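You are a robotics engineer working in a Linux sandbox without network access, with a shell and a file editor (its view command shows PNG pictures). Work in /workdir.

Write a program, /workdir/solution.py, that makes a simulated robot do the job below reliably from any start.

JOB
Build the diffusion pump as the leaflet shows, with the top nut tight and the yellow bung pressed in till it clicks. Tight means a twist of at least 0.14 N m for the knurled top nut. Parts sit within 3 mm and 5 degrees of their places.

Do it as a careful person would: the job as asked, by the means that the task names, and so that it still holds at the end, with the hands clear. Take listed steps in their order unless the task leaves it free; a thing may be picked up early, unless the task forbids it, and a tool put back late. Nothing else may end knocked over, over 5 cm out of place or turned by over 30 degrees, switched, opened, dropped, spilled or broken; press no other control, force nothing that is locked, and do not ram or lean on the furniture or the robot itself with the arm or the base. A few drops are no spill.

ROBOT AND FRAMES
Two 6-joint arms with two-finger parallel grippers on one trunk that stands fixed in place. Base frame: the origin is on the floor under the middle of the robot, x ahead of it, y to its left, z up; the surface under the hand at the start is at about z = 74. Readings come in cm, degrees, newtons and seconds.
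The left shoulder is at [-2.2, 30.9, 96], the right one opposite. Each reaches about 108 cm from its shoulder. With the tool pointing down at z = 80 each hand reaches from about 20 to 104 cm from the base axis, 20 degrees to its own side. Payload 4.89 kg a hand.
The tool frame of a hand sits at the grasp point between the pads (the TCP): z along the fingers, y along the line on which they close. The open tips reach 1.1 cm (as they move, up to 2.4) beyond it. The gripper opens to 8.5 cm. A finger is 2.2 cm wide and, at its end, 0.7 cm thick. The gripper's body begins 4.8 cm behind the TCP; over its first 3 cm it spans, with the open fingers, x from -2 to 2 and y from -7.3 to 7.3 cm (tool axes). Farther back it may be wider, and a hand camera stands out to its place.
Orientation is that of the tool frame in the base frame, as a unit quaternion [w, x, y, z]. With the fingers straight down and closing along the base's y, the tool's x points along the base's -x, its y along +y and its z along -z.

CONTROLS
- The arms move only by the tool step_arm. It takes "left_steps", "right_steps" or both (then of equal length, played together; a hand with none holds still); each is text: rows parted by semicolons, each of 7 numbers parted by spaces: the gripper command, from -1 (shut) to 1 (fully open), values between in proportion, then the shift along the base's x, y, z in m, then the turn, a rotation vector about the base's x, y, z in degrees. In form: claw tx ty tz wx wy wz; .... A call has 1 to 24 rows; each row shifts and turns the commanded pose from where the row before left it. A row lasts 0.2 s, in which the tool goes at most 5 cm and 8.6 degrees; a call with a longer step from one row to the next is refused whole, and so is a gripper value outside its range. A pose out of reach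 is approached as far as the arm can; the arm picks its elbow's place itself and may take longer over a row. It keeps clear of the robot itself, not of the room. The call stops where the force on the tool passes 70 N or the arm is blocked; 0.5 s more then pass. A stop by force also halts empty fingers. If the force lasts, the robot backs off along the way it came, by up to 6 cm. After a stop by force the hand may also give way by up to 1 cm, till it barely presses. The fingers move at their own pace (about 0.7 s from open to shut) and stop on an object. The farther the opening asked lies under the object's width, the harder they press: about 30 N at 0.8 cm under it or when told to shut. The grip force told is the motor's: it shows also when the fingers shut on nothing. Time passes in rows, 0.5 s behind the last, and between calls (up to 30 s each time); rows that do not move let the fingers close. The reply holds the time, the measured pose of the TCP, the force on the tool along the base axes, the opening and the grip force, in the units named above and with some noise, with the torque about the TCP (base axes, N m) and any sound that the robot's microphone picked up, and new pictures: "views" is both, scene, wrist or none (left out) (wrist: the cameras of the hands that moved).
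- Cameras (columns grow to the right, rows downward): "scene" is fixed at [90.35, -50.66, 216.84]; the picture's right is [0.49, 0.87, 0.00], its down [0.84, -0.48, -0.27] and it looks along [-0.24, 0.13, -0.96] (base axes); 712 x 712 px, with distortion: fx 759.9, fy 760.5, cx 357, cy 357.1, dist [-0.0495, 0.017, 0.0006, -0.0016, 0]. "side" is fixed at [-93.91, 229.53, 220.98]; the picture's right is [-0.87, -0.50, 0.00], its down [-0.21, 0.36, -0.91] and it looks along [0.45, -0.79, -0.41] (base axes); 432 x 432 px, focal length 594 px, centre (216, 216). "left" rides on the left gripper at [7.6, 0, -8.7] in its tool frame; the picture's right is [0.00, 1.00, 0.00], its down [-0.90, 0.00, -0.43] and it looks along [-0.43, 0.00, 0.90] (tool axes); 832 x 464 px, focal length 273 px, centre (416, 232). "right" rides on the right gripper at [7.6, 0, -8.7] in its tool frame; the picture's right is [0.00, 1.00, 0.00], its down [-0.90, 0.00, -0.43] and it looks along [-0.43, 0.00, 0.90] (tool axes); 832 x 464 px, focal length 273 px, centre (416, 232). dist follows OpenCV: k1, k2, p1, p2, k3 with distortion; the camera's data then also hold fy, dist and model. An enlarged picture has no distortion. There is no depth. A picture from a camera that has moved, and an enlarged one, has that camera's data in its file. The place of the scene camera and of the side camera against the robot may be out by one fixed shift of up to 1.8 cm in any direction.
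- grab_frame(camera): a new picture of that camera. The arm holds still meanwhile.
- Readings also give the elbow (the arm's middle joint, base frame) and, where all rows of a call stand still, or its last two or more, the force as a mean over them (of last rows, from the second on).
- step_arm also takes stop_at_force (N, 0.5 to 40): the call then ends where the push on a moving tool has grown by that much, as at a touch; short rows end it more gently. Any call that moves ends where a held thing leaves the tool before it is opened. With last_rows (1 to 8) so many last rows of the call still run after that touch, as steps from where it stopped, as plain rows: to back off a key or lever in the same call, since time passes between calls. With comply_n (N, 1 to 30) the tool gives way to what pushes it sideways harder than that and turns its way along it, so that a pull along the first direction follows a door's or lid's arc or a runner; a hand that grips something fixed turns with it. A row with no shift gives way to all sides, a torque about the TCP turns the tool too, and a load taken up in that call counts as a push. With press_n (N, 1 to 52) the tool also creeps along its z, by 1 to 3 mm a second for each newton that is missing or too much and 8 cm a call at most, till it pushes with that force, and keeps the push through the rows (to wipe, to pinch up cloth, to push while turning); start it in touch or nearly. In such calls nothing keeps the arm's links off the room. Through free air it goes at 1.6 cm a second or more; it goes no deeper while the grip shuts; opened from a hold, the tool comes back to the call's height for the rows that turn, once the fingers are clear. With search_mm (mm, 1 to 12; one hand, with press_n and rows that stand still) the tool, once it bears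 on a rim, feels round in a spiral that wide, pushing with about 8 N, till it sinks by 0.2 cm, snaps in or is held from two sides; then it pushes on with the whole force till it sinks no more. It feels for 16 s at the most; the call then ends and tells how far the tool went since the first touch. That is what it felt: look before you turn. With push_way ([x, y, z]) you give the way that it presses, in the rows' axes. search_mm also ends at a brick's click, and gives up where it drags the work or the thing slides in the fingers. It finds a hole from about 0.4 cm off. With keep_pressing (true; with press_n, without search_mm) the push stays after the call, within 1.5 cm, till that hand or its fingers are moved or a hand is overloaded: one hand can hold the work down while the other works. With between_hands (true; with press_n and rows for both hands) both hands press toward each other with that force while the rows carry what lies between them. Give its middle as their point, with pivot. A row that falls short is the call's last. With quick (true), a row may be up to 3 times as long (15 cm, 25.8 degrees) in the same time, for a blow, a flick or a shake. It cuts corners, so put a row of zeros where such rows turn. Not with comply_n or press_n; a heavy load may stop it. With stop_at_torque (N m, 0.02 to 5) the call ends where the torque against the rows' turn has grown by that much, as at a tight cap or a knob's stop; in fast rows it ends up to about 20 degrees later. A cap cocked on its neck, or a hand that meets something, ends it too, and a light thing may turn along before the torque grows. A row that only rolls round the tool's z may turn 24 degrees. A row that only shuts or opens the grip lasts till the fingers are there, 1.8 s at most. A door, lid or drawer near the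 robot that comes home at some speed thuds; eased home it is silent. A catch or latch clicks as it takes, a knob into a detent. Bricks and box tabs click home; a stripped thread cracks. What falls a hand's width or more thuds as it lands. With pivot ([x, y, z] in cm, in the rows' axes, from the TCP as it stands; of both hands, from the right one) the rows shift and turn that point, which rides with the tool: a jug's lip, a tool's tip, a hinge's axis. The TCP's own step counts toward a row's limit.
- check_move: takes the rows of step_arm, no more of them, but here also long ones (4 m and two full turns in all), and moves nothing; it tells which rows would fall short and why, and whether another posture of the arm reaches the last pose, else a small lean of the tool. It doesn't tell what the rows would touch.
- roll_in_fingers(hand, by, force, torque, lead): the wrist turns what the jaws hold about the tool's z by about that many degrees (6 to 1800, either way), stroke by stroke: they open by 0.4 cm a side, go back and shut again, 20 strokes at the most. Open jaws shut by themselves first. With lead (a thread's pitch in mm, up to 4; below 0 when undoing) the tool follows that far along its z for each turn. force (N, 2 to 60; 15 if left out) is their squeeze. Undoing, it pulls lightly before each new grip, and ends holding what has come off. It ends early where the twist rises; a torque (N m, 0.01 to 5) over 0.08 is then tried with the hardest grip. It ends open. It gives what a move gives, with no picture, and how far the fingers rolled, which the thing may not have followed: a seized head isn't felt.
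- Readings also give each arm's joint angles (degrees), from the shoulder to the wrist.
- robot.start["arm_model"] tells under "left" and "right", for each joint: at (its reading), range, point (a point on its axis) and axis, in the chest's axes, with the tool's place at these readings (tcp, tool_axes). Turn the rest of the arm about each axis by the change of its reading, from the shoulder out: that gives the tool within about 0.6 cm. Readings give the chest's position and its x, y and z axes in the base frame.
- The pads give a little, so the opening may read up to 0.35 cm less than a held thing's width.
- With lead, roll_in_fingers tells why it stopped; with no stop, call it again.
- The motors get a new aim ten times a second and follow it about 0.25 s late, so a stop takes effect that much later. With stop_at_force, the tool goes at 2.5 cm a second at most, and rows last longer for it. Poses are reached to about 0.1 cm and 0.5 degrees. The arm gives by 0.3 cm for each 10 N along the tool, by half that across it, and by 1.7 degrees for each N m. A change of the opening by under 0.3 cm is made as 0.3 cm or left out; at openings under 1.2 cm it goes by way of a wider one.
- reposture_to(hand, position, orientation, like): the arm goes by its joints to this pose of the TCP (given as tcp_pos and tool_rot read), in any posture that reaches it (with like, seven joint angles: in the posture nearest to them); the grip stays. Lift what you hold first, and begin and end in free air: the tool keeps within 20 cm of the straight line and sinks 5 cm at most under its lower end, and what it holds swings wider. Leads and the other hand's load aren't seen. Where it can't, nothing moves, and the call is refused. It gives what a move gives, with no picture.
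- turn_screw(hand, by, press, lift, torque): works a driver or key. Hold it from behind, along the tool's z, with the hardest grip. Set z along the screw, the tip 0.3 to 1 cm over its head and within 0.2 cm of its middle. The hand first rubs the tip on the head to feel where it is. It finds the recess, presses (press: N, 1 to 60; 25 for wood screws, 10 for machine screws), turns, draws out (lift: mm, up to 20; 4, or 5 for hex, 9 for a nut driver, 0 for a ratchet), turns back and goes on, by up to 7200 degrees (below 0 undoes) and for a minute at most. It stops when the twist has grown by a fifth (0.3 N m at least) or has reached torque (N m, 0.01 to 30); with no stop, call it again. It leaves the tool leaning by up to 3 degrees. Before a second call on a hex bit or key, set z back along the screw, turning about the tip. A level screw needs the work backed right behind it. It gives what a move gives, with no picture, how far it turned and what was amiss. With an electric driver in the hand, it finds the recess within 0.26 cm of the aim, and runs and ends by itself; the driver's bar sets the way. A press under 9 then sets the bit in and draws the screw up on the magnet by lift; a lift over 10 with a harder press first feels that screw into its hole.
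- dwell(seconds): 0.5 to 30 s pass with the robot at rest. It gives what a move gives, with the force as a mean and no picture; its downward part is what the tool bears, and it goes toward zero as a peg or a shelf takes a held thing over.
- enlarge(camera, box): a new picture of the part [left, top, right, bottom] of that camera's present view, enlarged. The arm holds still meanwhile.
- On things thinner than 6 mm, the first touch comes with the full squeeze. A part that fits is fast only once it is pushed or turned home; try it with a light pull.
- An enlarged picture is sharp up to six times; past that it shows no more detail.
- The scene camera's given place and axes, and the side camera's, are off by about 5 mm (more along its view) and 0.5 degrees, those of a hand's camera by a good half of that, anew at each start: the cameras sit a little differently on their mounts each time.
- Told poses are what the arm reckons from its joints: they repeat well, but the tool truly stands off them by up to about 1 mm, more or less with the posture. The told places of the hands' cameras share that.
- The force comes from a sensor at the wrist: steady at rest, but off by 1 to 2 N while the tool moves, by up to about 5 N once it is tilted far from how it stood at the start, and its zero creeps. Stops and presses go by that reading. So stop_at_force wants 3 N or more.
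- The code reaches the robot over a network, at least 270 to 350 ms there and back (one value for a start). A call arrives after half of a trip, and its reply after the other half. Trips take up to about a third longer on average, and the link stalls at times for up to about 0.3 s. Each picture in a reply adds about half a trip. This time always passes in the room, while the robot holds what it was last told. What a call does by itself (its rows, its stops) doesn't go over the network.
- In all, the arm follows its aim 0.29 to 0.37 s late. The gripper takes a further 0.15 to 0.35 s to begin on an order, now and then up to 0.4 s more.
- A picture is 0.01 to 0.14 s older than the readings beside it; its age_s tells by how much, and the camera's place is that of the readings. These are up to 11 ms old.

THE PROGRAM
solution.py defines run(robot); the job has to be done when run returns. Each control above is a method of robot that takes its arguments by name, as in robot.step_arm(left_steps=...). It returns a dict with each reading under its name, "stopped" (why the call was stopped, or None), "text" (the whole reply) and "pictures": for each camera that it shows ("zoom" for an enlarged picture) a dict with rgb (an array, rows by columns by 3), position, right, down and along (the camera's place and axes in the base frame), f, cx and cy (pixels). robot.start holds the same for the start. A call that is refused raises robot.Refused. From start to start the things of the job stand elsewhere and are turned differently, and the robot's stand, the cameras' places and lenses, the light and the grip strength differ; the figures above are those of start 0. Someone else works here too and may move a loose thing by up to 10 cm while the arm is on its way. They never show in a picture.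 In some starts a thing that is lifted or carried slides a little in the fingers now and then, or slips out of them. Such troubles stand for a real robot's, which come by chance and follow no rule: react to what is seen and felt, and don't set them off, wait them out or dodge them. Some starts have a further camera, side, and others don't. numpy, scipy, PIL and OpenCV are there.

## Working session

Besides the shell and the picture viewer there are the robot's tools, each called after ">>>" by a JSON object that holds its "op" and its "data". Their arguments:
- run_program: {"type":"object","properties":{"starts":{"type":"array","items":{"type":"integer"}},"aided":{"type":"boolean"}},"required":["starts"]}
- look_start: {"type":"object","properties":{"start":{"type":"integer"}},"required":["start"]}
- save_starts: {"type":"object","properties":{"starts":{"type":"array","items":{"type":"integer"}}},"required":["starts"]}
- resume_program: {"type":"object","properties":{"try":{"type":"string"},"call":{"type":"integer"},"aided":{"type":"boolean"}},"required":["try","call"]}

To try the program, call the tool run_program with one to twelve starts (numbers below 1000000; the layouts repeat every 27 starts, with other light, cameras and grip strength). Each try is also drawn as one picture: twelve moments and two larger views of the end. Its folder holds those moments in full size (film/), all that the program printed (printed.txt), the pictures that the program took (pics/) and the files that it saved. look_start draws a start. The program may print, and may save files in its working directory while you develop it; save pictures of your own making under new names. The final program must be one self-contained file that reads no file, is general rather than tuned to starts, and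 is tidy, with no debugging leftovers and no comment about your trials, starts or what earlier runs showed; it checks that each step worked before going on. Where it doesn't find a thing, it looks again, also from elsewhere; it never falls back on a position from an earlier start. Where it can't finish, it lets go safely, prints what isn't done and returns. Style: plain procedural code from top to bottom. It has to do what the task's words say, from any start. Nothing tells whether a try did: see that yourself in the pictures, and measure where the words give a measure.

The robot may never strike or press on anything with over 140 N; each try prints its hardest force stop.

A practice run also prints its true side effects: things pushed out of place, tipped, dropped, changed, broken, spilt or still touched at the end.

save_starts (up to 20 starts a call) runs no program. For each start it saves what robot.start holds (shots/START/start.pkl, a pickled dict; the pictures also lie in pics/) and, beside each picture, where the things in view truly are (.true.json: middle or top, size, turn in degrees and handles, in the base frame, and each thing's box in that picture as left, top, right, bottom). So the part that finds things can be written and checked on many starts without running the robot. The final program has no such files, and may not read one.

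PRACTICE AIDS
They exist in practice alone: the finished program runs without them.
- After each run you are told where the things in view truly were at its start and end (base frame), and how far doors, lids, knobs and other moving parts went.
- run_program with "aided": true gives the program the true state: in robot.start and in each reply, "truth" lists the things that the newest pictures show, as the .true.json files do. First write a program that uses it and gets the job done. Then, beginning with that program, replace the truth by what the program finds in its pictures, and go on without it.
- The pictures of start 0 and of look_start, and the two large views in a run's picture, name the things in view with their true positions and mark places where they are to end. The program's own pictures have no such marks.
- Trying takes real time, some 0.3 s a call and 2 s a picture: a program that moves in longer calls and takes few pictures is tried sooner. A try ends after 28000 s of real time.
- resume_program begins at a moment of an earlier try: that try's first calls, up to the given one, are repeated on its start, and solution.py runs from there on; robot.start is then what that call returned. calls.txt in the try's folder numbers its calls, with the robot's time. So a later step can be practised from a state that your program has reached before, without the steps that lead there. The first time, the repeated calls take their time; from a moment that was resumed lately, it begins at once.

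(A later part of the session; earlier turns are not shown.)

```bash
cd /workdir && cat src/a_head.py src/b_vision.py
```

```text
"""Builds the diffusion pump in the leaflet's order.

The hand cameras find the bench, the boiler and the parts by their outlines. Each part is
picked up, measured in the fingers, put on the boiler's axis and checked there. A part that
has fallen is found again and stood up: by leaning the hand if it lies on its side, by
passing it to the other hand if it lies upside down.

Lengths are in cm, angles in degrees, all in the base frame. A hand's pose is
[x, y, z, yaw, lean]: the fingers always close along a level line. A part's place is
(foot, axis): the middle of its underside and the direction of its top.
"""
import cv2
import numpy as np
from scipy.optimize import least_squares
from scipy.spatial.transform import Rotation

UP = np.array([0.0, 0.0, 1.0])

# The work cell, measured from the bench's near right corner.
BENCH_Z = 74.0
BENCH_SIZE = np.array([80.0, 126.0])
SHELF_CORNER = np.array([-10.3, 36.0])
FILE_CORNER = np.array([53.0, 12.0, 36.0])
DISH = (69.2, 111.3, 8.5, 4.8)
LEAFLET_WIDTH, LEAFLET_HEIGHT, LEAFLET_DEPTH, LEAFLET_SLOPE = 42.0, 26.5, 19.3, 0.46

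# The boiler: heights over the bench, how far its side port stands from the rod, and its plate.
ROD_TOP, PORT_TOP, PORT_OUT = 13.8, 4.9, 7.8
PLATE_X, PLATE_Y, PLATE_TOP = 6.0, 5.0, 0.6
# The barrel's coil: its radius, and the heights between which it is wound.
COIL_RADIUS, COIL_LOW, COIL_HIGH = 3.3, 2.9, 7.2
# How far a chimney's side holes are under its top, and how deep a skirt is hollowed.
HOLES_DOWN, SKIRT_HOLLOW = 1.2, 0.9

NUT_TORQUE = 0.2
NUT_PITCH_MM = 1.0


def bored(radius, height):
    return [(0.41, 0), (radius, 0), (radius, height), (0.41, height), (0.35, height - 0.07), (0.35, 0.07)]


def skirt(radius):
    return [(radius - 0.27, 0), (radius, 0), (radius, 0.89), (0.9, 1.5), (0.35, 1.5), (0.35, SKIRT_HOLLOW + 0.1),
            (0.44, SKIRT_HOLLOW), (radius - 0.35, SKIRT_HOLLOW - 0.05)]


# Cross sections as (radius, height), counterclockwise.
SECTION = {
    "splash plate": bored(2.2, 0.9),
    "large chimney": bored(1.8, 2.4),
    "large skirt": skirt(2.35),
    "medium chimney": bored(1.3, 2.2),
    "medium skirt": skirt(1.9),
    "small chimney": bored(0.9, 2.0),
    "small skirt": skirt(1.5),
    "top nut": bored(1.1, 1.2),
    "cold cap": [(1.3, 0), (1.65, 0), (1.65, 1.42), (1.45, 1.6), (0, 1.6), (0, 1.2), (1.3, 1.2)],
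    "barrel": [(2.62, 0), (2.92, 0), (2.92, 12.4), (2.62, 12.4)],
    "bung": [(0, 0), (2.42, 0), (2.58, 0.1), (2.58, 0.72), (2.9, 0.72), (2.9, 0.95), (1.1, 1.0), (1.1, 2.2), (0.9, 2.4), (0, 2.4)],
    "boiler": [(0, 3.0), (4.0, 3.0), (4.0, 3.4), (3.6, 3.4), (3.6, 4.4), (3.15, 4.4), (2.95, 4.2), (2.95, 3.4),
               (0.3, 3.4), (0.3, ROD_TOP - 0.1), (0.2, ROD_TOP), (0, ROD_TOP)],
    "port": [(0, -0.3), (1.5, -0.3), (1.5, 0), (0.85, 0), (0.85, -0.25), (0, -0.25)],
}
RADIUS = {name: max(r for r, _ in section) for name, section in SECTION.items()}
HEIGHT = {name: max(z for _, z in section) for name, section in SECTION.items()}
OUTERMOST = dict(RADIUS, barrel=COIL_RADIUS)

# The leaflet's steps: the part, the height of its foot over the bench when it is in place,
# the width at which it is gripped, the height over its foot that the finger tips go down to,
# and the tilts at which it can lie after a fall.
STEPS = [
    ("splash plate", 3.4, 4.4, 0.15, (90,)),
    ("large chimney", 4.3, 3.6, 1.0, (90,)),
    ("large skirt", 5.8, 4.7, 0.15, (180,)),
    ("medium chimney", 7.3, 2.6, 0.7, (90,)),
    ("medium skirt", 8.6, 3.8, 0.15, (180,)),
    ("small chimney", 10.1, 1.8, 0.5, (90,)),
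    ("small skirt", 11.2, 3.0, 0.15, (180,)),
    ("top nut", 12.7, 2.2, 0.2, (90,)),
    ("cold cap", 12.7, 3.3, 0.2, (90, 180)),
    ("barrel", 3.4, 5.8, 9.4, (90,)),
    ("bung", 15.1, 2.2, 1.15, (144, 180)),
]
PARTS = [step[0] for step in STEPS]
SEAT = {step[0]: BENCH_Z + step[1] for step in STEPS}
WIDTH = {step[0]: step[2] for step in STEPS}
TIP_LEVEL = {step[0]: step[3] for step in STEPS}
FALLEN_TILTS = {step[0]: step[4] for step in STEPS}
FASTENED = ("top nut", "bung")
SAME_BOTH_WAYS = ("splash plate", "large chimney", "top nut")
# By how much, at least, red outweighs blue on the parts that are not grey.
WARMTH = {"large skirt": 0.3, "medium skirt": 0.3, "small skirt": 0.3, "cold cap": 0.3, "barrel": 0.3, "bung": 0.15}

CAMERA_AT = np.array([7.6, 0.0, -8.65])
CAMERA_AXES = np.array([[0, 1, 0], [-0.903, 0, -0.43], [-0.43, 0, 0.903]]).T
CAMERA_F, CAMERA_MIDDLE = 272.8, np.array([416.0, 232.0])
OPEN = 8.5

# Each arm's upright axis, the side to which its wrist stands off, and where it waits.
ARM_AXIS = {"right": np.array([6.0, -42.0, 96.0]), "left": np.array([6.0, 42.0, 96.0])}
ARM_SIDE = {"right": 1, "left": -1}
REST = {"right": np.array([36.0, -36.0, 116.0, 0, 0]), "left": np.array([36.0, 44.0, 116.0, 0, 0])}
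OTHER = {"right": "left", "left": "right"}
WRIST_BACK = 24.2
HOVER, LIFT = 9.0, 2.5
FINGER_WIDTH = 2.2
# The hand's greatest lean at the bench, and how far from upright a part may be let go there and still settle on its foot.
STEEPEST = 47.0
SETTLES = {name: np.degrees(np.arctan2(2 * RADIUS[name], HEIGHT[name])) - 17 for name in PARTS}

# The yaws and distances from which the bench is searched, one after the other.
LOOKS = ((0, 32), (70, 24), (-70, 24), (140, 30))

# The share of a part's outline that has to lie on edges of the picture.
GOOD_FIT = 0.45

world = {}


class Trouble(Exception):
    """A step did not go as it should; the text tells what was seen or felt."""


def unit(vector):
    return vector / np.linalg.norm(vector, axis=-1, keepdims=True)


def turn(degrees):
    return Rotation.from_rotvec(degrees, degrees=True).as_matrix()


def heading(degrees):
    angle = np.radians(degrees)
    return np.stack([np.cos(angle), np.sin(angle), 0 * angle], -1)


def angle_between(a, b):
    return np.degrees(np.arccos(np.clip(a @ b, -1, 1)))


def grid(*spans):
    """All offsets within the given (half span, step) along x, y and z."""
    axes = [np.arange(-round(half / step), round(half / step) + 1) * step for half, step in spans]
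    points = np.stack(np.meshgrid(*axes, indexing="ij"), -1).reshape(-1, len(spans))
    return np.pad(points, ((0, 0), (0, 3 - len(spans))))


def tool_axes(pose):
    """The tool's x, y and z axes as columns, for one pose or many."""
    pose = np.asarray(pose, float)
    ahead, lean = heading(pose[..., 3]), np.radians(pose[..., 4:5])
    along = np.sin(lean) * ahead - np.cos(lean) * UP
    across = heading(pose[..., 3] + 90)
    return np.stack([np.cross(across, along), across, along], -1)


def finger_reach(gap):
    """How far the finger tips stand beyond the TCP at this opening."""
    return np.sqrt(5.75 ** 2 - (gap / 2 - 0.55) ** 2) - 3.3


def to_base(frame, points):
    """Points of a frame [x, y, yaw] that lies on the bench, in the base frame."""
    points, frame = np.asarray(points, float), np.asarray(frame, float)
    origin = frame * [1, 1, 0] + BENCH_Z * UP
    return (origin + points[..., :1] * heading(frame[..., 2]) + points[..., 1:2] * heading(frame[..., 2] + 90)
            + points[..., 2:] * UP)


def to_frame(frame, points):
    return (points - np.array([frame[0], frame[1], BENCH_Z])) @ turn(frame[2] * UP)


def middle_of(name, place):
    return place[0] + place[1] * HEIGHT[name] / 2


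def end_for_end(name, place):
    return place[0] + place[1] * HEIGHT[name], -place[1]


def underside(name, axis):
    """How far over its foot the part's lowest point is when its top points this way. On its side it lies on a flat."""
    across = np.hypot(axis[0], axis[1]) * (COIL_RADIUS / RADIUS[name] if name == "barrel" else 0.93)
    return min(z * axis[2] - r * across for r, z in SECTION[name])


def resting(name, point, axis):
    """The place of a part that rests on the bench with its middle over the point."""
    return np.r_[(point - axis * HEIGHT[name] / 2)[:2], BENCH_Z - underside(name, axis)], axis


def tilted_axes(tilt, step):
    """The directions with this tilt from upright, every so many degrees all round."""
    yaws = np.arange(0.0, 360, step if tilt % 180 else 360)
    return np.sin(np.radians(tilt)) * heading(yaws) + np.cos(np.radians(tilt)) * UP


def on_axis(z):
    """The point of the boiler's axis at this height."""
    return np.r_[world["boiler"][:2], z]


def off_axis(point):
    return np.linalg.norm(point[:2] - world["boiler"][:2])

# ---------------------------------------------------------------- pictures and outlines

def make_view(picture, mount, gap):
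    """A hand camera's picture with its corrected place, its edges and where the fingers cover it."""
    told = np.array(picture["position"]), np.stack([picture[k] for k in ("right", "down", "along")], 1)
    view = {"told": told, "f": picture["f"], "middle": np.array([picture["cx"], picture["cy"]]) - 0.5}
    view["eye"], view["axes"] = mounted(told, mount)
    zoomed = picture["f"] > 1.5 * CAMERA_F
    view["rgb"] = cv2.GaussianBlur(picture["rgb"].astype(np.float32), (0, 0), 1.3 if zoomed else 0.8)
    view["open"] = finger_mask(view, gap)
    return view


def mounted(told, mount):
    return told[0] + told[1] @ mount[:3], told[1] @ turn(mount[3:])


def project(view, points):
    local = (np.asarray(points) - view["eye"]) @ view["axes"]
    return local[..., :2] / np.maximum(local[..., 2:], 0.1) * view["f"] + view["middle"]


def on_level(view, pixels, z):
    """The points at height z that these pixels show."""
    flat = (np.asarray(pixels, float) - view["middle"]) / view["f"]
    rays = np.concatenate([flat, np.ones_like(flat[..., :1])], -1) @ view["axes"].T
    return view["eye"] + rays * (z - view["eye"][2]) / np.minimum(rays[..., 2:], -1e-3)


def pixels_per_cm(view, point):
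    return view["f"] / max((point - view["eye"]) @ view["axes"][:, 2], 1.0)


def lookup(image, pixels, outside=0):
    columns, rows = np.round(pixels[..., 0]).astype(int), np.round(pixels[..., 1]).astype(int)
    inside = (columns >= 0) & (columns < image.shape[1]) & (rows >= 0) & (rows < image.shape[0])
    values = image[rows * inside, columns * inside]
    values[~inside] = outside
    return values


def cover(mask, pixels, grow=0):
    """Clears the mask within the hull of these pixels."""
    hull = cv2.convexHull(np.round(np.clip(pixels, -2e4, 2e4)).astype(np.int32))
    cv2.fillConvexPoly(mask, hull, 0)
    if grow:
        cv2.polylines(mask, [hull], True, 0, 2 * grow)


def finger_mask(view, gap):
    mask = np.ones(view["rgb"].shape[:2], np.uint8)
    mask[:2], mask[-2:], mask[:, :2], mask[:, -2:] = 0, 0, 0, 0
    tip, inner = finger_reach(gap), gap / 2
    blocks = [((-1.2, 1.2), (inner + 0.05, inner + 1.4), (tip - 3.8, tip + 0.1)),
              ((-1.6, 1.6), (inner - 0.1, inner + 3.4), (tip - 6.0, tip - 3.4)),
              ((-2.0, 2.0), (0.0, 7.4), (-8.0, -4.5))]
    axes = view["told"][1] @ CAMERA_AXES.T
    tcp = view["told"][0] - axes @ CAMERA_AT
    for xs, ys, zs in blocks:
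        for side in (-1, 1):
            corners = np.array([[x, side * y, z] for x in xs for y in ys for z in zs])
            cover(mask, project(view, tcp + corners @ axes.T))
    return mask


def edge_maps(view):
    """The picture's edges, and for each of eight directions the distance to the next such edge."""
    if "edges" not in view:
        across = cv2.Sobel(view["rgb"], cv2.CV_32F, 1, 0) / 8
        down = cv2.Sobel(view["rgb"], cv2.CV_32F, 0, 1) / 8
        strongest = (across ** 2 + down ** 2).argmax(2)[..., None]
        across, down = (np.take_along_axis(g, strongest, 2)[..., 0] for g in (across, down))
        view["grain"] = max(float(np.median(np.hypot(across, down))), 0.4)
        edges = cv2.Canny((across * 50).astype(np.int16), (down * 50).astype(np.int16),
                          125 * view["grain"], 225 * view["grain"], L2gradient=True) > 0
        direction = np.arctan2(down, across) / np.pi * 8
        distances = []
        for sector in range(8):
            fits = edges & (np.abs((direction - sector + 4) % 8 - 4) < 1.0)
            distances.append(cv2.distanceTransform((~fits).astype(np.uint8), cv2.DIST_L2, 3))
        view["edges"], view["strength"], view["distances"] = edges, np.hypot(across, down), np.stack(distances)
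    return view["distances"]


def solid_of(name):
    """The cross section as a raster of 50 pixels a cm, with its origin at radius 0 and height -1."""
    solids = world.setdefault("solids", {})
    if name not in solids:
        solid = np.zeros((800, 220), np.uint8)
        cv2.fillPoly(solid, [np.round((np.array(SECTION[name]) + [0, 1]) * 50).astype(np.int32)], 1)
        if name == "barrel":
            solid[int(50 * (COIL_LOW + 1)):int(50 * (COIL_HIGH + 1)), 135:int(50 * COIL_RADIUS)] = 1
        solids[name] = cv2.erode(solid, np.ones((3, 3), np.uint8))
    return solids[name]


def frame_of(axis):
    side = unit(np.cross(axis, [0.0, 1.0, 0.0] if abs(axis[1]) < 0.9 else UP))
    return np.stack([side, np.cross(axis, side), axis], 1)


def outline(name, place, eye):
    """The edge points that show from the eye, from the part's foot, with their tangents and weights."""
    foot, axis = place
    frame = frame_of(axis)
    eye = (eye - foot) @ frame
    section = np.array(SECTION[name], float)
    points, tangents, weights = [], [], []
    faces = unit(np.roll(section, -1, 0) - section)
    sharp = (faces * np.roll(faces, 1, 0)).sum(1) < 0.9
    for (r, z), (next_r, next_z), shows in zip(section, np.roll(section, -1, 0), sharp):
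        if r > 0 and shows:
            ring = heading(np.linspace(0, 360, int(12 + 16 * r), endpoint=False))
            points.append(r * ring + z * UP)
            tangents.append(np.cross(UP, ring))
            in_shadow = foot[2] + z * axis[2] < BENCH_Z + 0.1 and abs(axis[2]) > 0.9
            weights.append(np.full(len(ring), (0.4 if in_shadow else 1.0) * min(0.3 + abs(unit(eye - z * UP)[2]), 1)))
        if next_z - z > 0.5 and r > 0:
            cosine = (r + (next_r - r) / (next_z - z) * (eye[2] - z)) / max(np.hypot(eye[0], eye[1]), 1e-6)
            if abs(cosine) < 1:
                share = np.linspace(0.1, 0.9, int(2 + 2.5 * (next_z - z)))[:, None]
                for side in (-1, 1):
                    out = heading(np.degrees(np.arctan2(eye[1], eye[0]) + side * np.arccos(cosine)))
                    low, high = r * out + z * UP, next_r * out + next_z * UP
                    points.append(low + share * (high - low))
                    tangents.append(np.tile(unit(high - low), (len(share), 1)))
                    weights.append(np.full(len(share), 0.6))
    points, tangents, weights = (np.concatenate(a) for a in (points, tangents, weights))
    steps = np.r_[np.arange(0.05, 1, 0.05), np.arange(1, np.hypot(2 * RADIUS[name], HEIGHT[name]), 0.13)]
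    rays = points[:, None] + steps[:, None] * unit(eye - points)[:, None]
    cells = np.stack([np.hypot(rays[..., 0], rays[..., 1]), rays[..., 2] + 1], -1) * 50
    shown = ~lookup(solid_of(name), cells).any(1)
    return points[shown] @ frame.T, tangents[shown] @ frame.T, weights[shown]


def image_normals(view, points, tangents):
    along = project(view, points + 0.01 * tangents) - project(view, points)
    return unit(np.stack([along[:, 1], -along[:, 0]], 1) + 1e-9)


def agreement(view, name, place, offsets, tolerance):
    """For each offset of the place, the share of the outline that lies on like-directed edges."""
    points, tangents, weights = outline(name, place, view["eye"])
    points = points + place[0]
    normals = image_normals(view, points, tangents)
    sector = np.round(np.arctan2(normals[:, 1], normals[:, 0]) / np.pi * 8).astype(int) % 8
    pixels = project(view, points + offsets[:, None])
    seen = lookup(view["open"], pixels) > 0
    columns, rows = (np.round(pixels[..., k]).astype(int) * seen for k in (0, 1))
    near = 1 - (np.minimum(edge_maps(view)[sector, rows, columns], tolerance) / tolerance) ** 2
    return (near * seen) @ weights / np.maximum(seen @ weights, 0.7 * weights.sum())


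def search(view, name, places, offsets, step):
    """The best of these places, each tried at all offsets, with its agreement."""
    tolerance = max(2.0, 1.2 * step * pixels_per_cm(view, places[0][0]))
    best = (-1.0, None)
    for foot, axis in places:
        scores = agreement(view, name, (foot, axis), offsets, tolerance)
        if scores.max() > best[0]:
            best = (scores.max(), (foot + offsets[scores.argmax()], axis))
    return best


def edge_pairs(view, name, place, reach):
    """Outline points, and for each the edge that lies next to it in the picture."""
    edge_maps(view)
    points, tangents, weights = outline(name, place, view["eye"])
    pixels, normals = project(view, points + place[0]), image_normals(view, points + place[0], tangents)
    steps = np.arange(-reach - 1, reach + 1.1, 0.5)
    line = (pixels[:, None] + steps[:, None] * normals[:, None]).astype(np.float32)
    colours = cv2.remap(view["rgb"], line[..., 0], line[..., 1], cv2.INTER_LINEAR, borderMode=cv2.BORDER_REPLICATE)
    slope = np.abs(colours[:, 2:] - colours[:, :-2]).max(2)
    peaks = (slope[:, 1:-1] >= slope[:, :-2]) & (slope[:, 1:-1] > slope[:, 2:])
    index = (peaks * np.sqrt(slope[:, 1:-1]) * np.exp(-(steps[2:-2] / reach) ** 2)).argmax(1)
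    before, at, after = (slope[np.arange(len(index)), index + k] for k in (0, 1, 2))
    shift = steps[index + 2] + 0.25 * np.clip((before - after) / (before - 2 * at + after - 1e-6), -2, 2)
    weights = weights * np.clip(at / view["grain"] / 6 - 0.3, 0, 1) * lookup(view["open"], pixels) * peaks.any(1)
    return points, pixels + shift[:, None] * normals, normals, weights


def misfit(view, points, found, normals, weights, scale):
    error = ((project(view, points) - found) * normals).sum(1) / scale
    return weights * error / np.sqrt(1 + np.abs(error))


def refine(views, name, place, freedom, reaches=(5, 3, 2)):
    """Fits the place to the edges in the views. Each row of freedom is a shift and a turn that it may make."""
    for reach in reaches:
        pairs = [edge_pairs(view, name, place, reach) for view in views]
        pivot = place[1] * HEIGHT[name] / 2

        def errors(amounts):
            move = amounts @ freedom
            middle, spin = place[0] + pivot + move[:3], turn(move[3:])
            return np.concatenate([amounts] + [misfit(view, middle + (points - pivot) @ spin.T, *edges, reach / 4)
                                               for view, (points, *edges) in zip(views, pairs)])

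        move = least_squares(errors, np.zeros(len(freedom)), loss="cauchy", f_scale=1.0, max_nfev=15).x @ freedom
        place = place[0] + pivot + move[:3] - turn(move[3:]) @ pivot, turn(move[3:]) @ place[1]
    return np.mean([agreement(view, name, place, np.zeros((1, 3)), 2.5)[0] for view in views]), place


TUMBLING = np.diag([1.0, 1, 1, 5, 5, 5])
SLIDING, FLOATING, SWIVELLING = TUMBLING[:2], TUMBLING[:3], TUMBLING[[0, 1, 5]]


def locate(view, name, place, spread, rise=0.0):
    """Finds a part within spread of a place, and within rise over or under it."""
    step = max(spread / 9, 0.06)
    _, place = search(view, name, [place], grid((spread, step), (spread, step), (rise, 2 * step)), step)
    fine = step / 3
    _, place = search(view, name, [place], grid((1.3 * step, fine), (1.3 * step, fine), (min(rise, 2 * step), 2 * fine)), fine)
    return refine([view], name, place, FLOATING if rise else SLIDING)


def locate_fallen(view, name, point, tilt, spread):
    """Finds a part that lies on the bench at this tilt, turned any way, within spread of the point."""
    step = spread / 10
    places = [resting(name, point, axis) for axis in tilted_axes(tilt, 12)]
    _, place = search(view, name, places, grid((spread, step), (spread, step)), step)
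    places = [resting(name, middle_of(name, place), turn(yaw * UP) @ place[1]) for yaw in (0, -3, 3, -6, 6, -9, 9)]
    _, place = search(view, name, places, grid((1.3 * step, step / 3), (1.3 * step, step / 3)), step / 3)
    score, place = refine([view], name, place, SWIVELLING)
    return score, top_end_first(view, name, place)


def side_colours(view, name, place, heights):
    """The colours across that side of the part which faces the camera, at these heights over its foot."""
    foot, axis = place
    facing = unit(np.cross(axis, np.cross(view["eye"] - foot, axis)))
    ring = heading(np.arange(-58, 59, 4.0)) @ [facing, np.cross(axis, facing), axis] * (RADIUS[name] + OUTERMOST[name]) / 2
    return np.array([lookup(view["rgb"], project(view, foot + z * axis + ring)) for z in heights])


def warmth(colours, percentile):
    return np.percentile((colours[..., 0] - colours[..., 2]) / (colours.max(-1) + 5), percentile)


def coil_shows(view, place):
    """How much like copper the barrel's coil looks in its least likely quarter."""
    colours = side_colours(view, "barrel", place, np.linspace(COIL_LOW + 0.5, COIL_HIGH - 0.5, 34))
    return min(warmth(quarter, 75) for half in np.split(colours, 2) for quarter in np.split(half, 2, axis=1))


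def holes_show(view, name, place):
    under, at, over = side_colours(view, name, place, HEIGHT[name] - HOLES_DOWN + np.array([-0.25, 0, 0.25])).mean(2)
    return np.sort(np.minimum(under, over) - at)[-5:].mean()


def top_end_first(view, name, place):
    """Turns the place of a barrel or chimney end for end where its coil or its holes show that to be right."""
    other = end_for_end(name, place)
    if name == "barrel":
        return other if coil_shows(view, other) > coil_shows(view, place) + 0.1 else place
    if "chimney" in name:
        return other if holes_show(view, name, other) > holes_show(view, name, place) + 8 else place
    return place


def colour_fits(view, name, place):
    """Whether the part is brass, copper or yellow if it should be, and grey if not."""
    if name == "barrel":
        return coil_shows(view, place) > WARMTH[name]
    foot, axis = place
    ring = heading(np.arange(0, 360, 10.0)) @ frame_of(axis).T * 0.7 * RADIUS[name]
    face = foot + axis * HEIGHT[name] * (0.5 + 0.45 * unit(view["eye"] - foot) @ axis) + ring
    shade = warmth(lookup(view["rgb"], project(view, face)), 50)
    return shade > WARMTH[name] if name in WARMTH else shade < 0.4


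def fit_mount(views, foot):
    """How the camera sits on its mount and where the boiler is, from views of it from several sides."""
    places = [locate(view, "boiler", (foot, UP), 1.5, 1.2)[1] for view in views]
    state = np.r_[np.zeros(6), np.mean([place[0][:2] for place in places], 0), np.zeros(3 * len(views))]
    for reach in (4, 3, 2, 2):
        pairs = [edge_pairs(view, "boiler", place, reach) for view, place in zip(views, places)]

        def feet(state):
            return np.r_[state[6:8], BENCH_Z] + state[8:].reshape(-1, 3)

        def errors(state):
            parts = [state[:3] / 0.5, state[3:6] / 0.5, state[8:] / 0.006]
            for view, foot, (points, found, normals, weights) in zip(views, feet(state), pairs):
                view["eye"], view["axes"] = mounted(view["told"], state[:6])
                parts.append(misfit(view, foot + points, found, normals, weights, 0.7))
            return np.concatenate(parts)

        state = least_squares(errors, state, max_nfev=30).x
        errors(state)
        places = [(foot, UP) for foot in feet(state)]
    scores = [agreement(view, "boiler", place, np.zeros((1, 3)), 2.5)[0] for view, place in zip(views, places)]
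    return state[:6], [place[0] for place in places], scores
```

```bash
cd /workdir && cat src/c_room.py src/d_move.py
```

```text
# ---------------------------------------------------------------- room for the arm

def part_posts(name, place):
    """Upright cylinders that hold the part: x, y, radius and top."""
    foot, axis = place
    slant = np.hypot(axis[0], axis[1])
    top = foot[2] - underside(name, -axis)
    end = slant * min(HEIGHT[name], OUTERMOST[name]) / 2
    heights = np.linspace(end, HEIGHT[name] - end, 1 + int(slant * HEIGHT[name] / 0.9 + 0.7))
    return [(*(foot + z * axis)[:2], np.hypot(OUTERMOST[name], end), top) for z in heights]


def all_posts(without=()):
    """Upright cylinders that hold the dish, the loose parts and the pump, but for those named."""
    posts = [(*to_base(world["bench"], [DISH[0], DISH[1], 0])[:2], DISH[2], BENCH_Z + DISH[3])]
    places = [item for item in world["loose"].items() if item[0] not in without]
    if "boiler" in world and "pump" not in without:
        x, y, yaw = world["boiler"]
        posts += [(x, y, 4.05, BENCH_Z + 3.45), (x, y, 3.65, BENCH_Z + 4.45), (x, y, 0.35, BENCH_Z + ROD_TOP)]
        for out, radius in ((PORT_OUT, 1.6), (6.0, 1.1), (4.6, 1.1)):
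            posts.append((*(on_axis(0) + out * heading(yaw))[:2], radius, BENCH_Z + PORT_TOP))
        places += [(name, (on_axis(SEAT[name]), UP)) for name in world["built"]]
    return posts + [post for name, place in places for post in part_posts(name, place)]


def at_hand(name, point):
    """What is no obstacle when a part at this point is looked at or gripped: itself, and the pump if it is on its axis."""
    return [name, "pump"] if off_axis(point) < 0.4 else [name]


def ground_level(points, without):
    """The height of whatever a falling thing would land on at each point."""
    x, y, _ = np.moveaxis(to_frame(world["boiler"], points), -1, 0)
    level = BENCH_Z + PLATE_TOP * ((abs(x) < PLATE_X) & (abs(y) < PLATE_Y))
    for x, y, radius, top in all_posts(without):
        under = np.hypot(points[..., 0] - x, points[..., 1] - y) < max(radius - 0.4, 0.3)
        level = np.where(under, np.maximum(level, top), level)
    return level


def outside(*depths):
    """The distance from a block, given how far a point lies outside each of its faces."""
    depths = np.stack(np.broadcast_arrays(*depths))
    return np.linalg.norm(np.maximum(depths, 0), axis=0) + np.minimum(depths.max(0), 0)


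def free_space(points, without=()):
    """How far each point is from the nearest thing but the bench top, less a margin for furniture."""
    x, y, z = np.moveaxis(to_frame(world["bench"], points), -1, 0)
    gaps = [outside(x - SHELF_CORNER[0], y - SHELF_CORNER[1]) - 1.5,
            outside(FILE_CORNER[0] - x, y - FILE_CORNER[1], z - FILE_CORNER[2]) - 1.5,
            BENCH_SIZE[0] - 5 - x, y - 1]
    if "leaflet" in world:
        x, y, z = np.moveaxis(to_frame(world["leaflet"], points), -1, 0)
        front = (LEAFLET_SLOPE * z - x) / np.hypot(1, LEAFLET_SLOPE)
        gaps.append(outside(np.maximum(front, z - LEAFLET_HEIGHT), abs(y) - LEAFLET_WIDTH / 2, x - LEAFLET_DEPTH) - 0.5)
    if "boiler" in world:
        x, y, z = np.moveaxis(to_frame(world["boiler"], points), -1, 0)
        gaps.append(outside(abs(x) - PLATE_X - 0.2, abs(y) - PLATE_Y - 0.2, z - PLATE_TOP))
    for x, y, radius, top in all_posts(without):
        gaps.append(outside(np.hypot(points[..., 0] - x, points[..., 1] - y) - radius, points[..., 2] - top))
    return np.min(gaps, 0)


def hand_balls(gap, held):
    """Balls that fill the hand and what it holds: middle in the tool frame, and radius."""
    tip, inner = finger_reach(gap), gap / 2
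    finger = [(x, inner + 0.35, tip - 0.35, 0.42) for x in (-0.75, 0, 0.75)]
    finger += [(x, inner + 0.65, tip - back, 0.75) for x in (-0.5, 0.5) for back in (1.1, 2.1, 3.1)]
    finger += [(x, inner + 1.5, tip - 5.1, 1.9) for x in (-0.5, 0.5)]
    finger += [(0, inner / 2 + 3.3, tip / 2 - 7, 2.1), (0, 5.0, -9, 2.2), (0, 1.5, -6.9, 2.1), (-4.2, 0.8, -9.7, 1.8)]
    balls = [(x, side * y, z, radius) for x, y, z, radius in finger for side in (-1, 1)]
    balls += [(0, 0, z, 4.2) for z in (-12, -15.5, -19.5, -23.5, -27)] + [(8.05, 0, -10, 2.2), (5.3, 0, -11.5, 1.9)]
    if held:
        name, foot, axis = held
        end = min(HEIGHT[name] / 2, 2.0)
        radius = np.hypot(RADIUS[name], end)
        balls += [(*(foot + axis * z), radius) for z in np.linspace(end, HEIGHT[name] - end, 4)]
    return np.array(balls)


def arm_balls(hand, poses):
    """Balls that fill the arm at each pose, their radii, and whether the arm reaches the pose."""
    along = tool_axes(poses)[..., 2]
    wrist = poses[:, :3] - WRIST_BACK * along
    x, y, _ = (wrist - ARM_AXIS[hand]).T
    pan = np.degrees(np.arctan2(y, x) - ARM_SIDE[hand] * np.arcsin(np.minimum(13.35 / np.hypot(x, y), 1)))
    ahead, aside = heading(pan), ARM_SIDE[hand] * heading(pan + 90)
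    knee = wrist - 9.97 * unit(np.cross(along, heading(pan + 90)))
    out, up = ((knee - ARM_AXIS[hand]) * ahead).sum(1), knee[:, 2] - ARM_AXIS[hand][2]
    span = np.hypot(out, up)
    rise = np.arctan2(up, out) + np.arccos(np.clip((42.5 ** 2 + span ** 2 - 39.2 ** 2) / (85 * span), -1, 1))
    elbow = ARM_AXIS[hand] + 42.5 * (np.cos(rise)[:, None] * ahead + np.sin(rise)[:, None] * UP)
    forearm_end = knee - 13.35 * aside
    links = [(ARM_AXIS[hand] + 13.8 * aside, elbow + 13.8 * aside, 5.6, 10), (elbow + aside, elbow + 13.8 * aside, 6.2, 3),
             (elbow + 0.7 * aside, forearm_end + 0.7 * aside, 4.8, 12), (forearm_end, knee, 4.6, 4), (knee, wrist, 4.6, 3)]
    balls = np.concatenate([np.linspace(start, end, count, axis=1) for start, end, _, count in links], 1)
    radii = np.concatenate([np.full(count, radius) for _, _, radius, count in links])
    reaches = ((span < 80.8) & (out > 18) & (abs(poses[:, 3] - pan) < 162) & (abs((along * aside).sum(1)) < 0.8))
    return balls, radii, reaches


def clearance(hand, poses, gap, held=None, without=()):
    """The room round hand and arm at each pose; far below zero where the pose can't be taken."""
    poses = np.asarray(poses, float)
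    flat = poses.reshape(-1, 5)
    own = hand_balls(gap, held)
    balls, radii, reaches = arm_balls(hand, flat)
    reaches &= (balls[..., 2] - radii).min(1) > BENCH_Z + 2
    balls = np.concatenate([flat[:, None, :3] + own[:, :3] @ tool_axes(flat).transpose(0, 2, 1), balls], 1)
    radii = np.r_[own[:, 3], radii]
    possible = reaches & ((balls[..., 2] - radii).min(1) > BENCH_Z - 0.3)
    room = np.full(len(flat), -99.0)
    room[possible] = (free_space(balls[possible], without) - radii).min(1)
    return room.reshape(poses.shape[:-1])


def in_sight(poses, point, without=()):
    """Whether nothing stands between the hand's camera at each pose and this point."""
    eyes = poses[:, :3] + tool_axes(poses) @ CAMERA_AT
    line = point + np.arange(3.0, 30.0)[:, None, None] * unit(eyes - point)
    return free_space(line, without).min(0) > 0.8


def backed_off(poses, distance, rise=0.0):
    """The poses drawn back along the tool and raised."""
    poses = np.array(poses, float)
    poses[..., :3] += rise * UP - distance * tool_axes(poses)[..., 2]
    return poses


def leg(start, end):
    """Poses in small steps from start to end, with the wrist on a straight line, and the rows used up to each."""
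    ends = backed_off([start, end], WRIST_BACK)
    change = ends[1] - ends[0]
    count = 2 + int(max(np.linalg.norm(change[:3]), abs(change[3]) / 3, abs(change[4]) / 2.5) / 1.2)
    poses = backed_off(np.linspace(ends[0], ends[1], count), -WRIST_BACK)
    steps = np.diff(poses, axis=0)
    rows = np.maximum(np.linalg.norm(steps[:, :3], axis=1) / 4.6, np.hypot(steps[:, 3], steps[:, 4]) / 8.0)
    return poses, np.r_[0, np.cumsum(rows)]


def find_route(hand, start, goal, gap, held):
    """The corners of a way from start to goal that keeps clear of everything."""
    def raised(pose, z):
        return np.r_[pose[:2], max(pose[2], z), pose[3:]]

    middle = (start + goal) / 2
    routes = [[start, goal]]
    for z in BENCH_Z + np.arange(16, 44, 4.5):
        over = raised(middle, z) * [1, 1, 1, 1, 0]
        routes += [[start, raised(start, z), raised(goal, z), goal], [start, raised(start, z), over, raised(goal, z), goal]]
    chance = np.random.default_rng(0)
    for z in chance.uniform(BENCH_Z + 12, BENCH_Z + 42, 120):
        via = np.r_[ARM_AXIS[hand][:2] + chance.uniform([40, -25], [80, 25]) + [0, 15 * ARM_SIDE[hand]], z,
                    chance.uniform(*sorted([start[3], goal[3] + 1e-6])), 0]
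        leave, arrive = (backed_off(end, *np.maximum(chance.uniform(-10, 10, 2), 0)) for end in (start, goal))
        routes.append([start, leave, via, arrive, goal])
    at_ends = clearance(hand, [start, goal], gap, held)
    if at_ends[1] < -0.5:
        raise Trouble("there is no room for the arm where it should go")
    for margin, slack in ((2.0, 0.1), (0.7, 0.25), (0.1, 0.5)):
        for corners in routes:
            poses = np.concatenate([leg(a, b)[0] for a, b in zip(corners, corners[1:])])
            need = np.full(len(poses), margin)
            for end, room in zip((start, goal), at_ends):
                near = np.linalg.norm(poses[:, :3] - end[:3], axis=1) < (10 if room > -50 else 4)
                need[near] = np.minimum(need[near], room - slack)
            if (clearance(hand, poses, gap, held) >= need).all():
                return corners
    raise Trouble("there is no clear way for the arm")


# ---------------------------------------------------------------- moving

def call(control, **arguments):
    world["reply"] = getattr(world["robot"], control)(**arguments)
    return world["reply"]


def measured(hand):
    """The hand's position and axes as the robot reads them."""
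    w, x, y, z = world["reply"][hand + "_tool_rot"]
    return np.array(world["reply"][hand + "_tcp_pos"], float), Rotation.from_quat([x, y, z, w]).as_matrix()


def pose_of(hand):
    position, axes = measured(hand)
    pan = world["reply"][hand + "_joint angles"][0]
    yaw = pan + (np.degrees(np.arctan2(-axes[0, 1], axes[1, 1])) - pan + 180) % 360 - 180
    return np.r_[position, yaw, np.degrees(np.arctan2(axes[:, 2] @ heading(yaw), -axes[2, 2]))]


def gap_of(hand):
    return world["reply"][hand + "_finger_gap"]


def row(hand, shift, spin):
    return " ".join(f"{value:.6f}" for value in (world["claw"][hand], *shift / 100, *spin))


def turn_between(start, end):
    return Rotation.from_matrix(end @ start.T).as_rotvec(degrees=True)


def drive(hand, poses, **options):
    """Plays the poses as rows, from where the hand stands. Gives the reason if that was stopped."""
    position, axes = measured(hand)
    rows = []
    for pose in poses:
        rows.append(row(hand, pose[:3] - position, turn_between(axes, tool_axes(pose))))
        position, axes = pose[:3], tool_axes(pose)
    for first in range(0, len(rows), 24):
        if call("step_arm", **{hand + "_steps": ";".join(rows[first:first + 24])}, **options)["stopped"]:
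            break
    check_hold(hand)
    return world["reply"]["stopped"]


def steer(hand, position, axes, count, **options):
    """Moves in equal rows to a position with any tool axes. Gives the reason if that was stopped."""
    start, start_axes = measured(hand)
    step = row(hand, (position - start) / count, turn_between(start_axes, axes) / count)
    return call("step_arm", **{hand + "_steps": ";".join([step] * count)}, **options)["stopped"]


def grip_width(name, axis):
    """The part's width between the fingers, when its top points this way in the tool frame."""
    return np.select([abs(axis[..., 1]) > 0.7, axis[..., 2] > -0.5], [HEIGHT[name], 2 * RADIUS[name]], WIDTH[name])[()]


def check_hold(hand):
    if world["held"][hand]:
        name, _, axis = world["held"][hand]
        width = grip_width(name, axis)
        if gap_of(hand) < min(width - 0.6, 0.8 * width):
            world["held"][hand] = None
            world["last seen"][name] = measured(hand)[0]
            raise Trouble(f"the {name} slipped out of the fingers")


def glide(hand, goal, pace=1.0):
    """Moves straight to the goal, starting and ending gently."""
    poses, rows = leg(pose_of(hand), goal)
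    time = np.linspace(0, 1, 3 + int(1.25 * rows[-1] / pace))[1:]
    share = (0.5 * time + 0.5 * time ** 2 * (3 - 2 * time)) * rows[-1]
    stopped = drive(hand, np.stack([np.interp(share, rows, column) for column in poses.T], 1))
    if stopped:
        raise Trouble(f"the arm was stopped: {stopped}")


def feel_to(hand, goal, force, step=0.5):
    """Moves slowly toward the goal. Tells whether it touched something on the way."""
    start = pose_of(hand)
    count = 2 + int(np.linalg.norm(goal[:3] - start[:3]) / step)
    return bool(drive(hand, np.linspace(start, goal, count)[1:], stop_at_force=force))


def travel(hand, goal):
    held = world["held"][hand]
    corners = find_route(hand, pose_of(hand), goal, gap_of(hand), held)
    for before, corner in zip(corners, corners[1:]):
        if np.abs(corner - before).max() > 1e-6:
            glide(hand, corner, 0.7 if held else 1.0)


def set_gap(hand, gap):
    """Opens or shuts the fingers; a gap of 0 grips."""
    world["claw"][hand] = min(2 * gap / OPEN - 1, 1)
    world["held"][hand] = None
    call("step_arm", **{hand + "_steps": ";".join([f"{world['claw'][hand]:.3f} 0 0 0 0 0 0"] * 3)})


def use(hand):
    """Makes way for this hand by sending the other one to its rest."""
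    other = OTHER[hand]
    if np.linalg.norm(pose_of(other)[:3] - REST[other][:3]) > 3:
        travel(other, REST[other])


def poses_toward(hand, point, leans, yaw=0.0):
    """Poses with the TCP at this point, for this yaw and for all other ways in which the hand can be turned."""
    x, y, _ = point - ARM_AXIS[hand]
    yaws = yaw + 15 * round((np.degrees(np.arctan2(y, x)) - yaw) / 15) + np.arange(-180, 181, 7.5)
    return np.array([[*point, yaw, lean] for lean in leans for yaw in yaws])


def look_at(hand, point, distance, yaw=0.0, without=()):
    """Brings the hand to a free view of the point, turned as near to yaw as it can be. Tells whether it could."""
    poses = backed_off(poses_toward(hand, point, (0, 15, -15, 30, -30, 45, -45)), distance)
    room = clearance(hand, poses, OPEN)
    cost = abs(poses[:, 3] - yaw) / 3 + abs(poses[:, 4]) + 60 * ~in_sight(poses, point, without)
    if room.max() > 1.5:
        travel(hand, poses[np.where(room > 1.5, cost, np.inf).argmin()])
    return room.max() > 1.5
```

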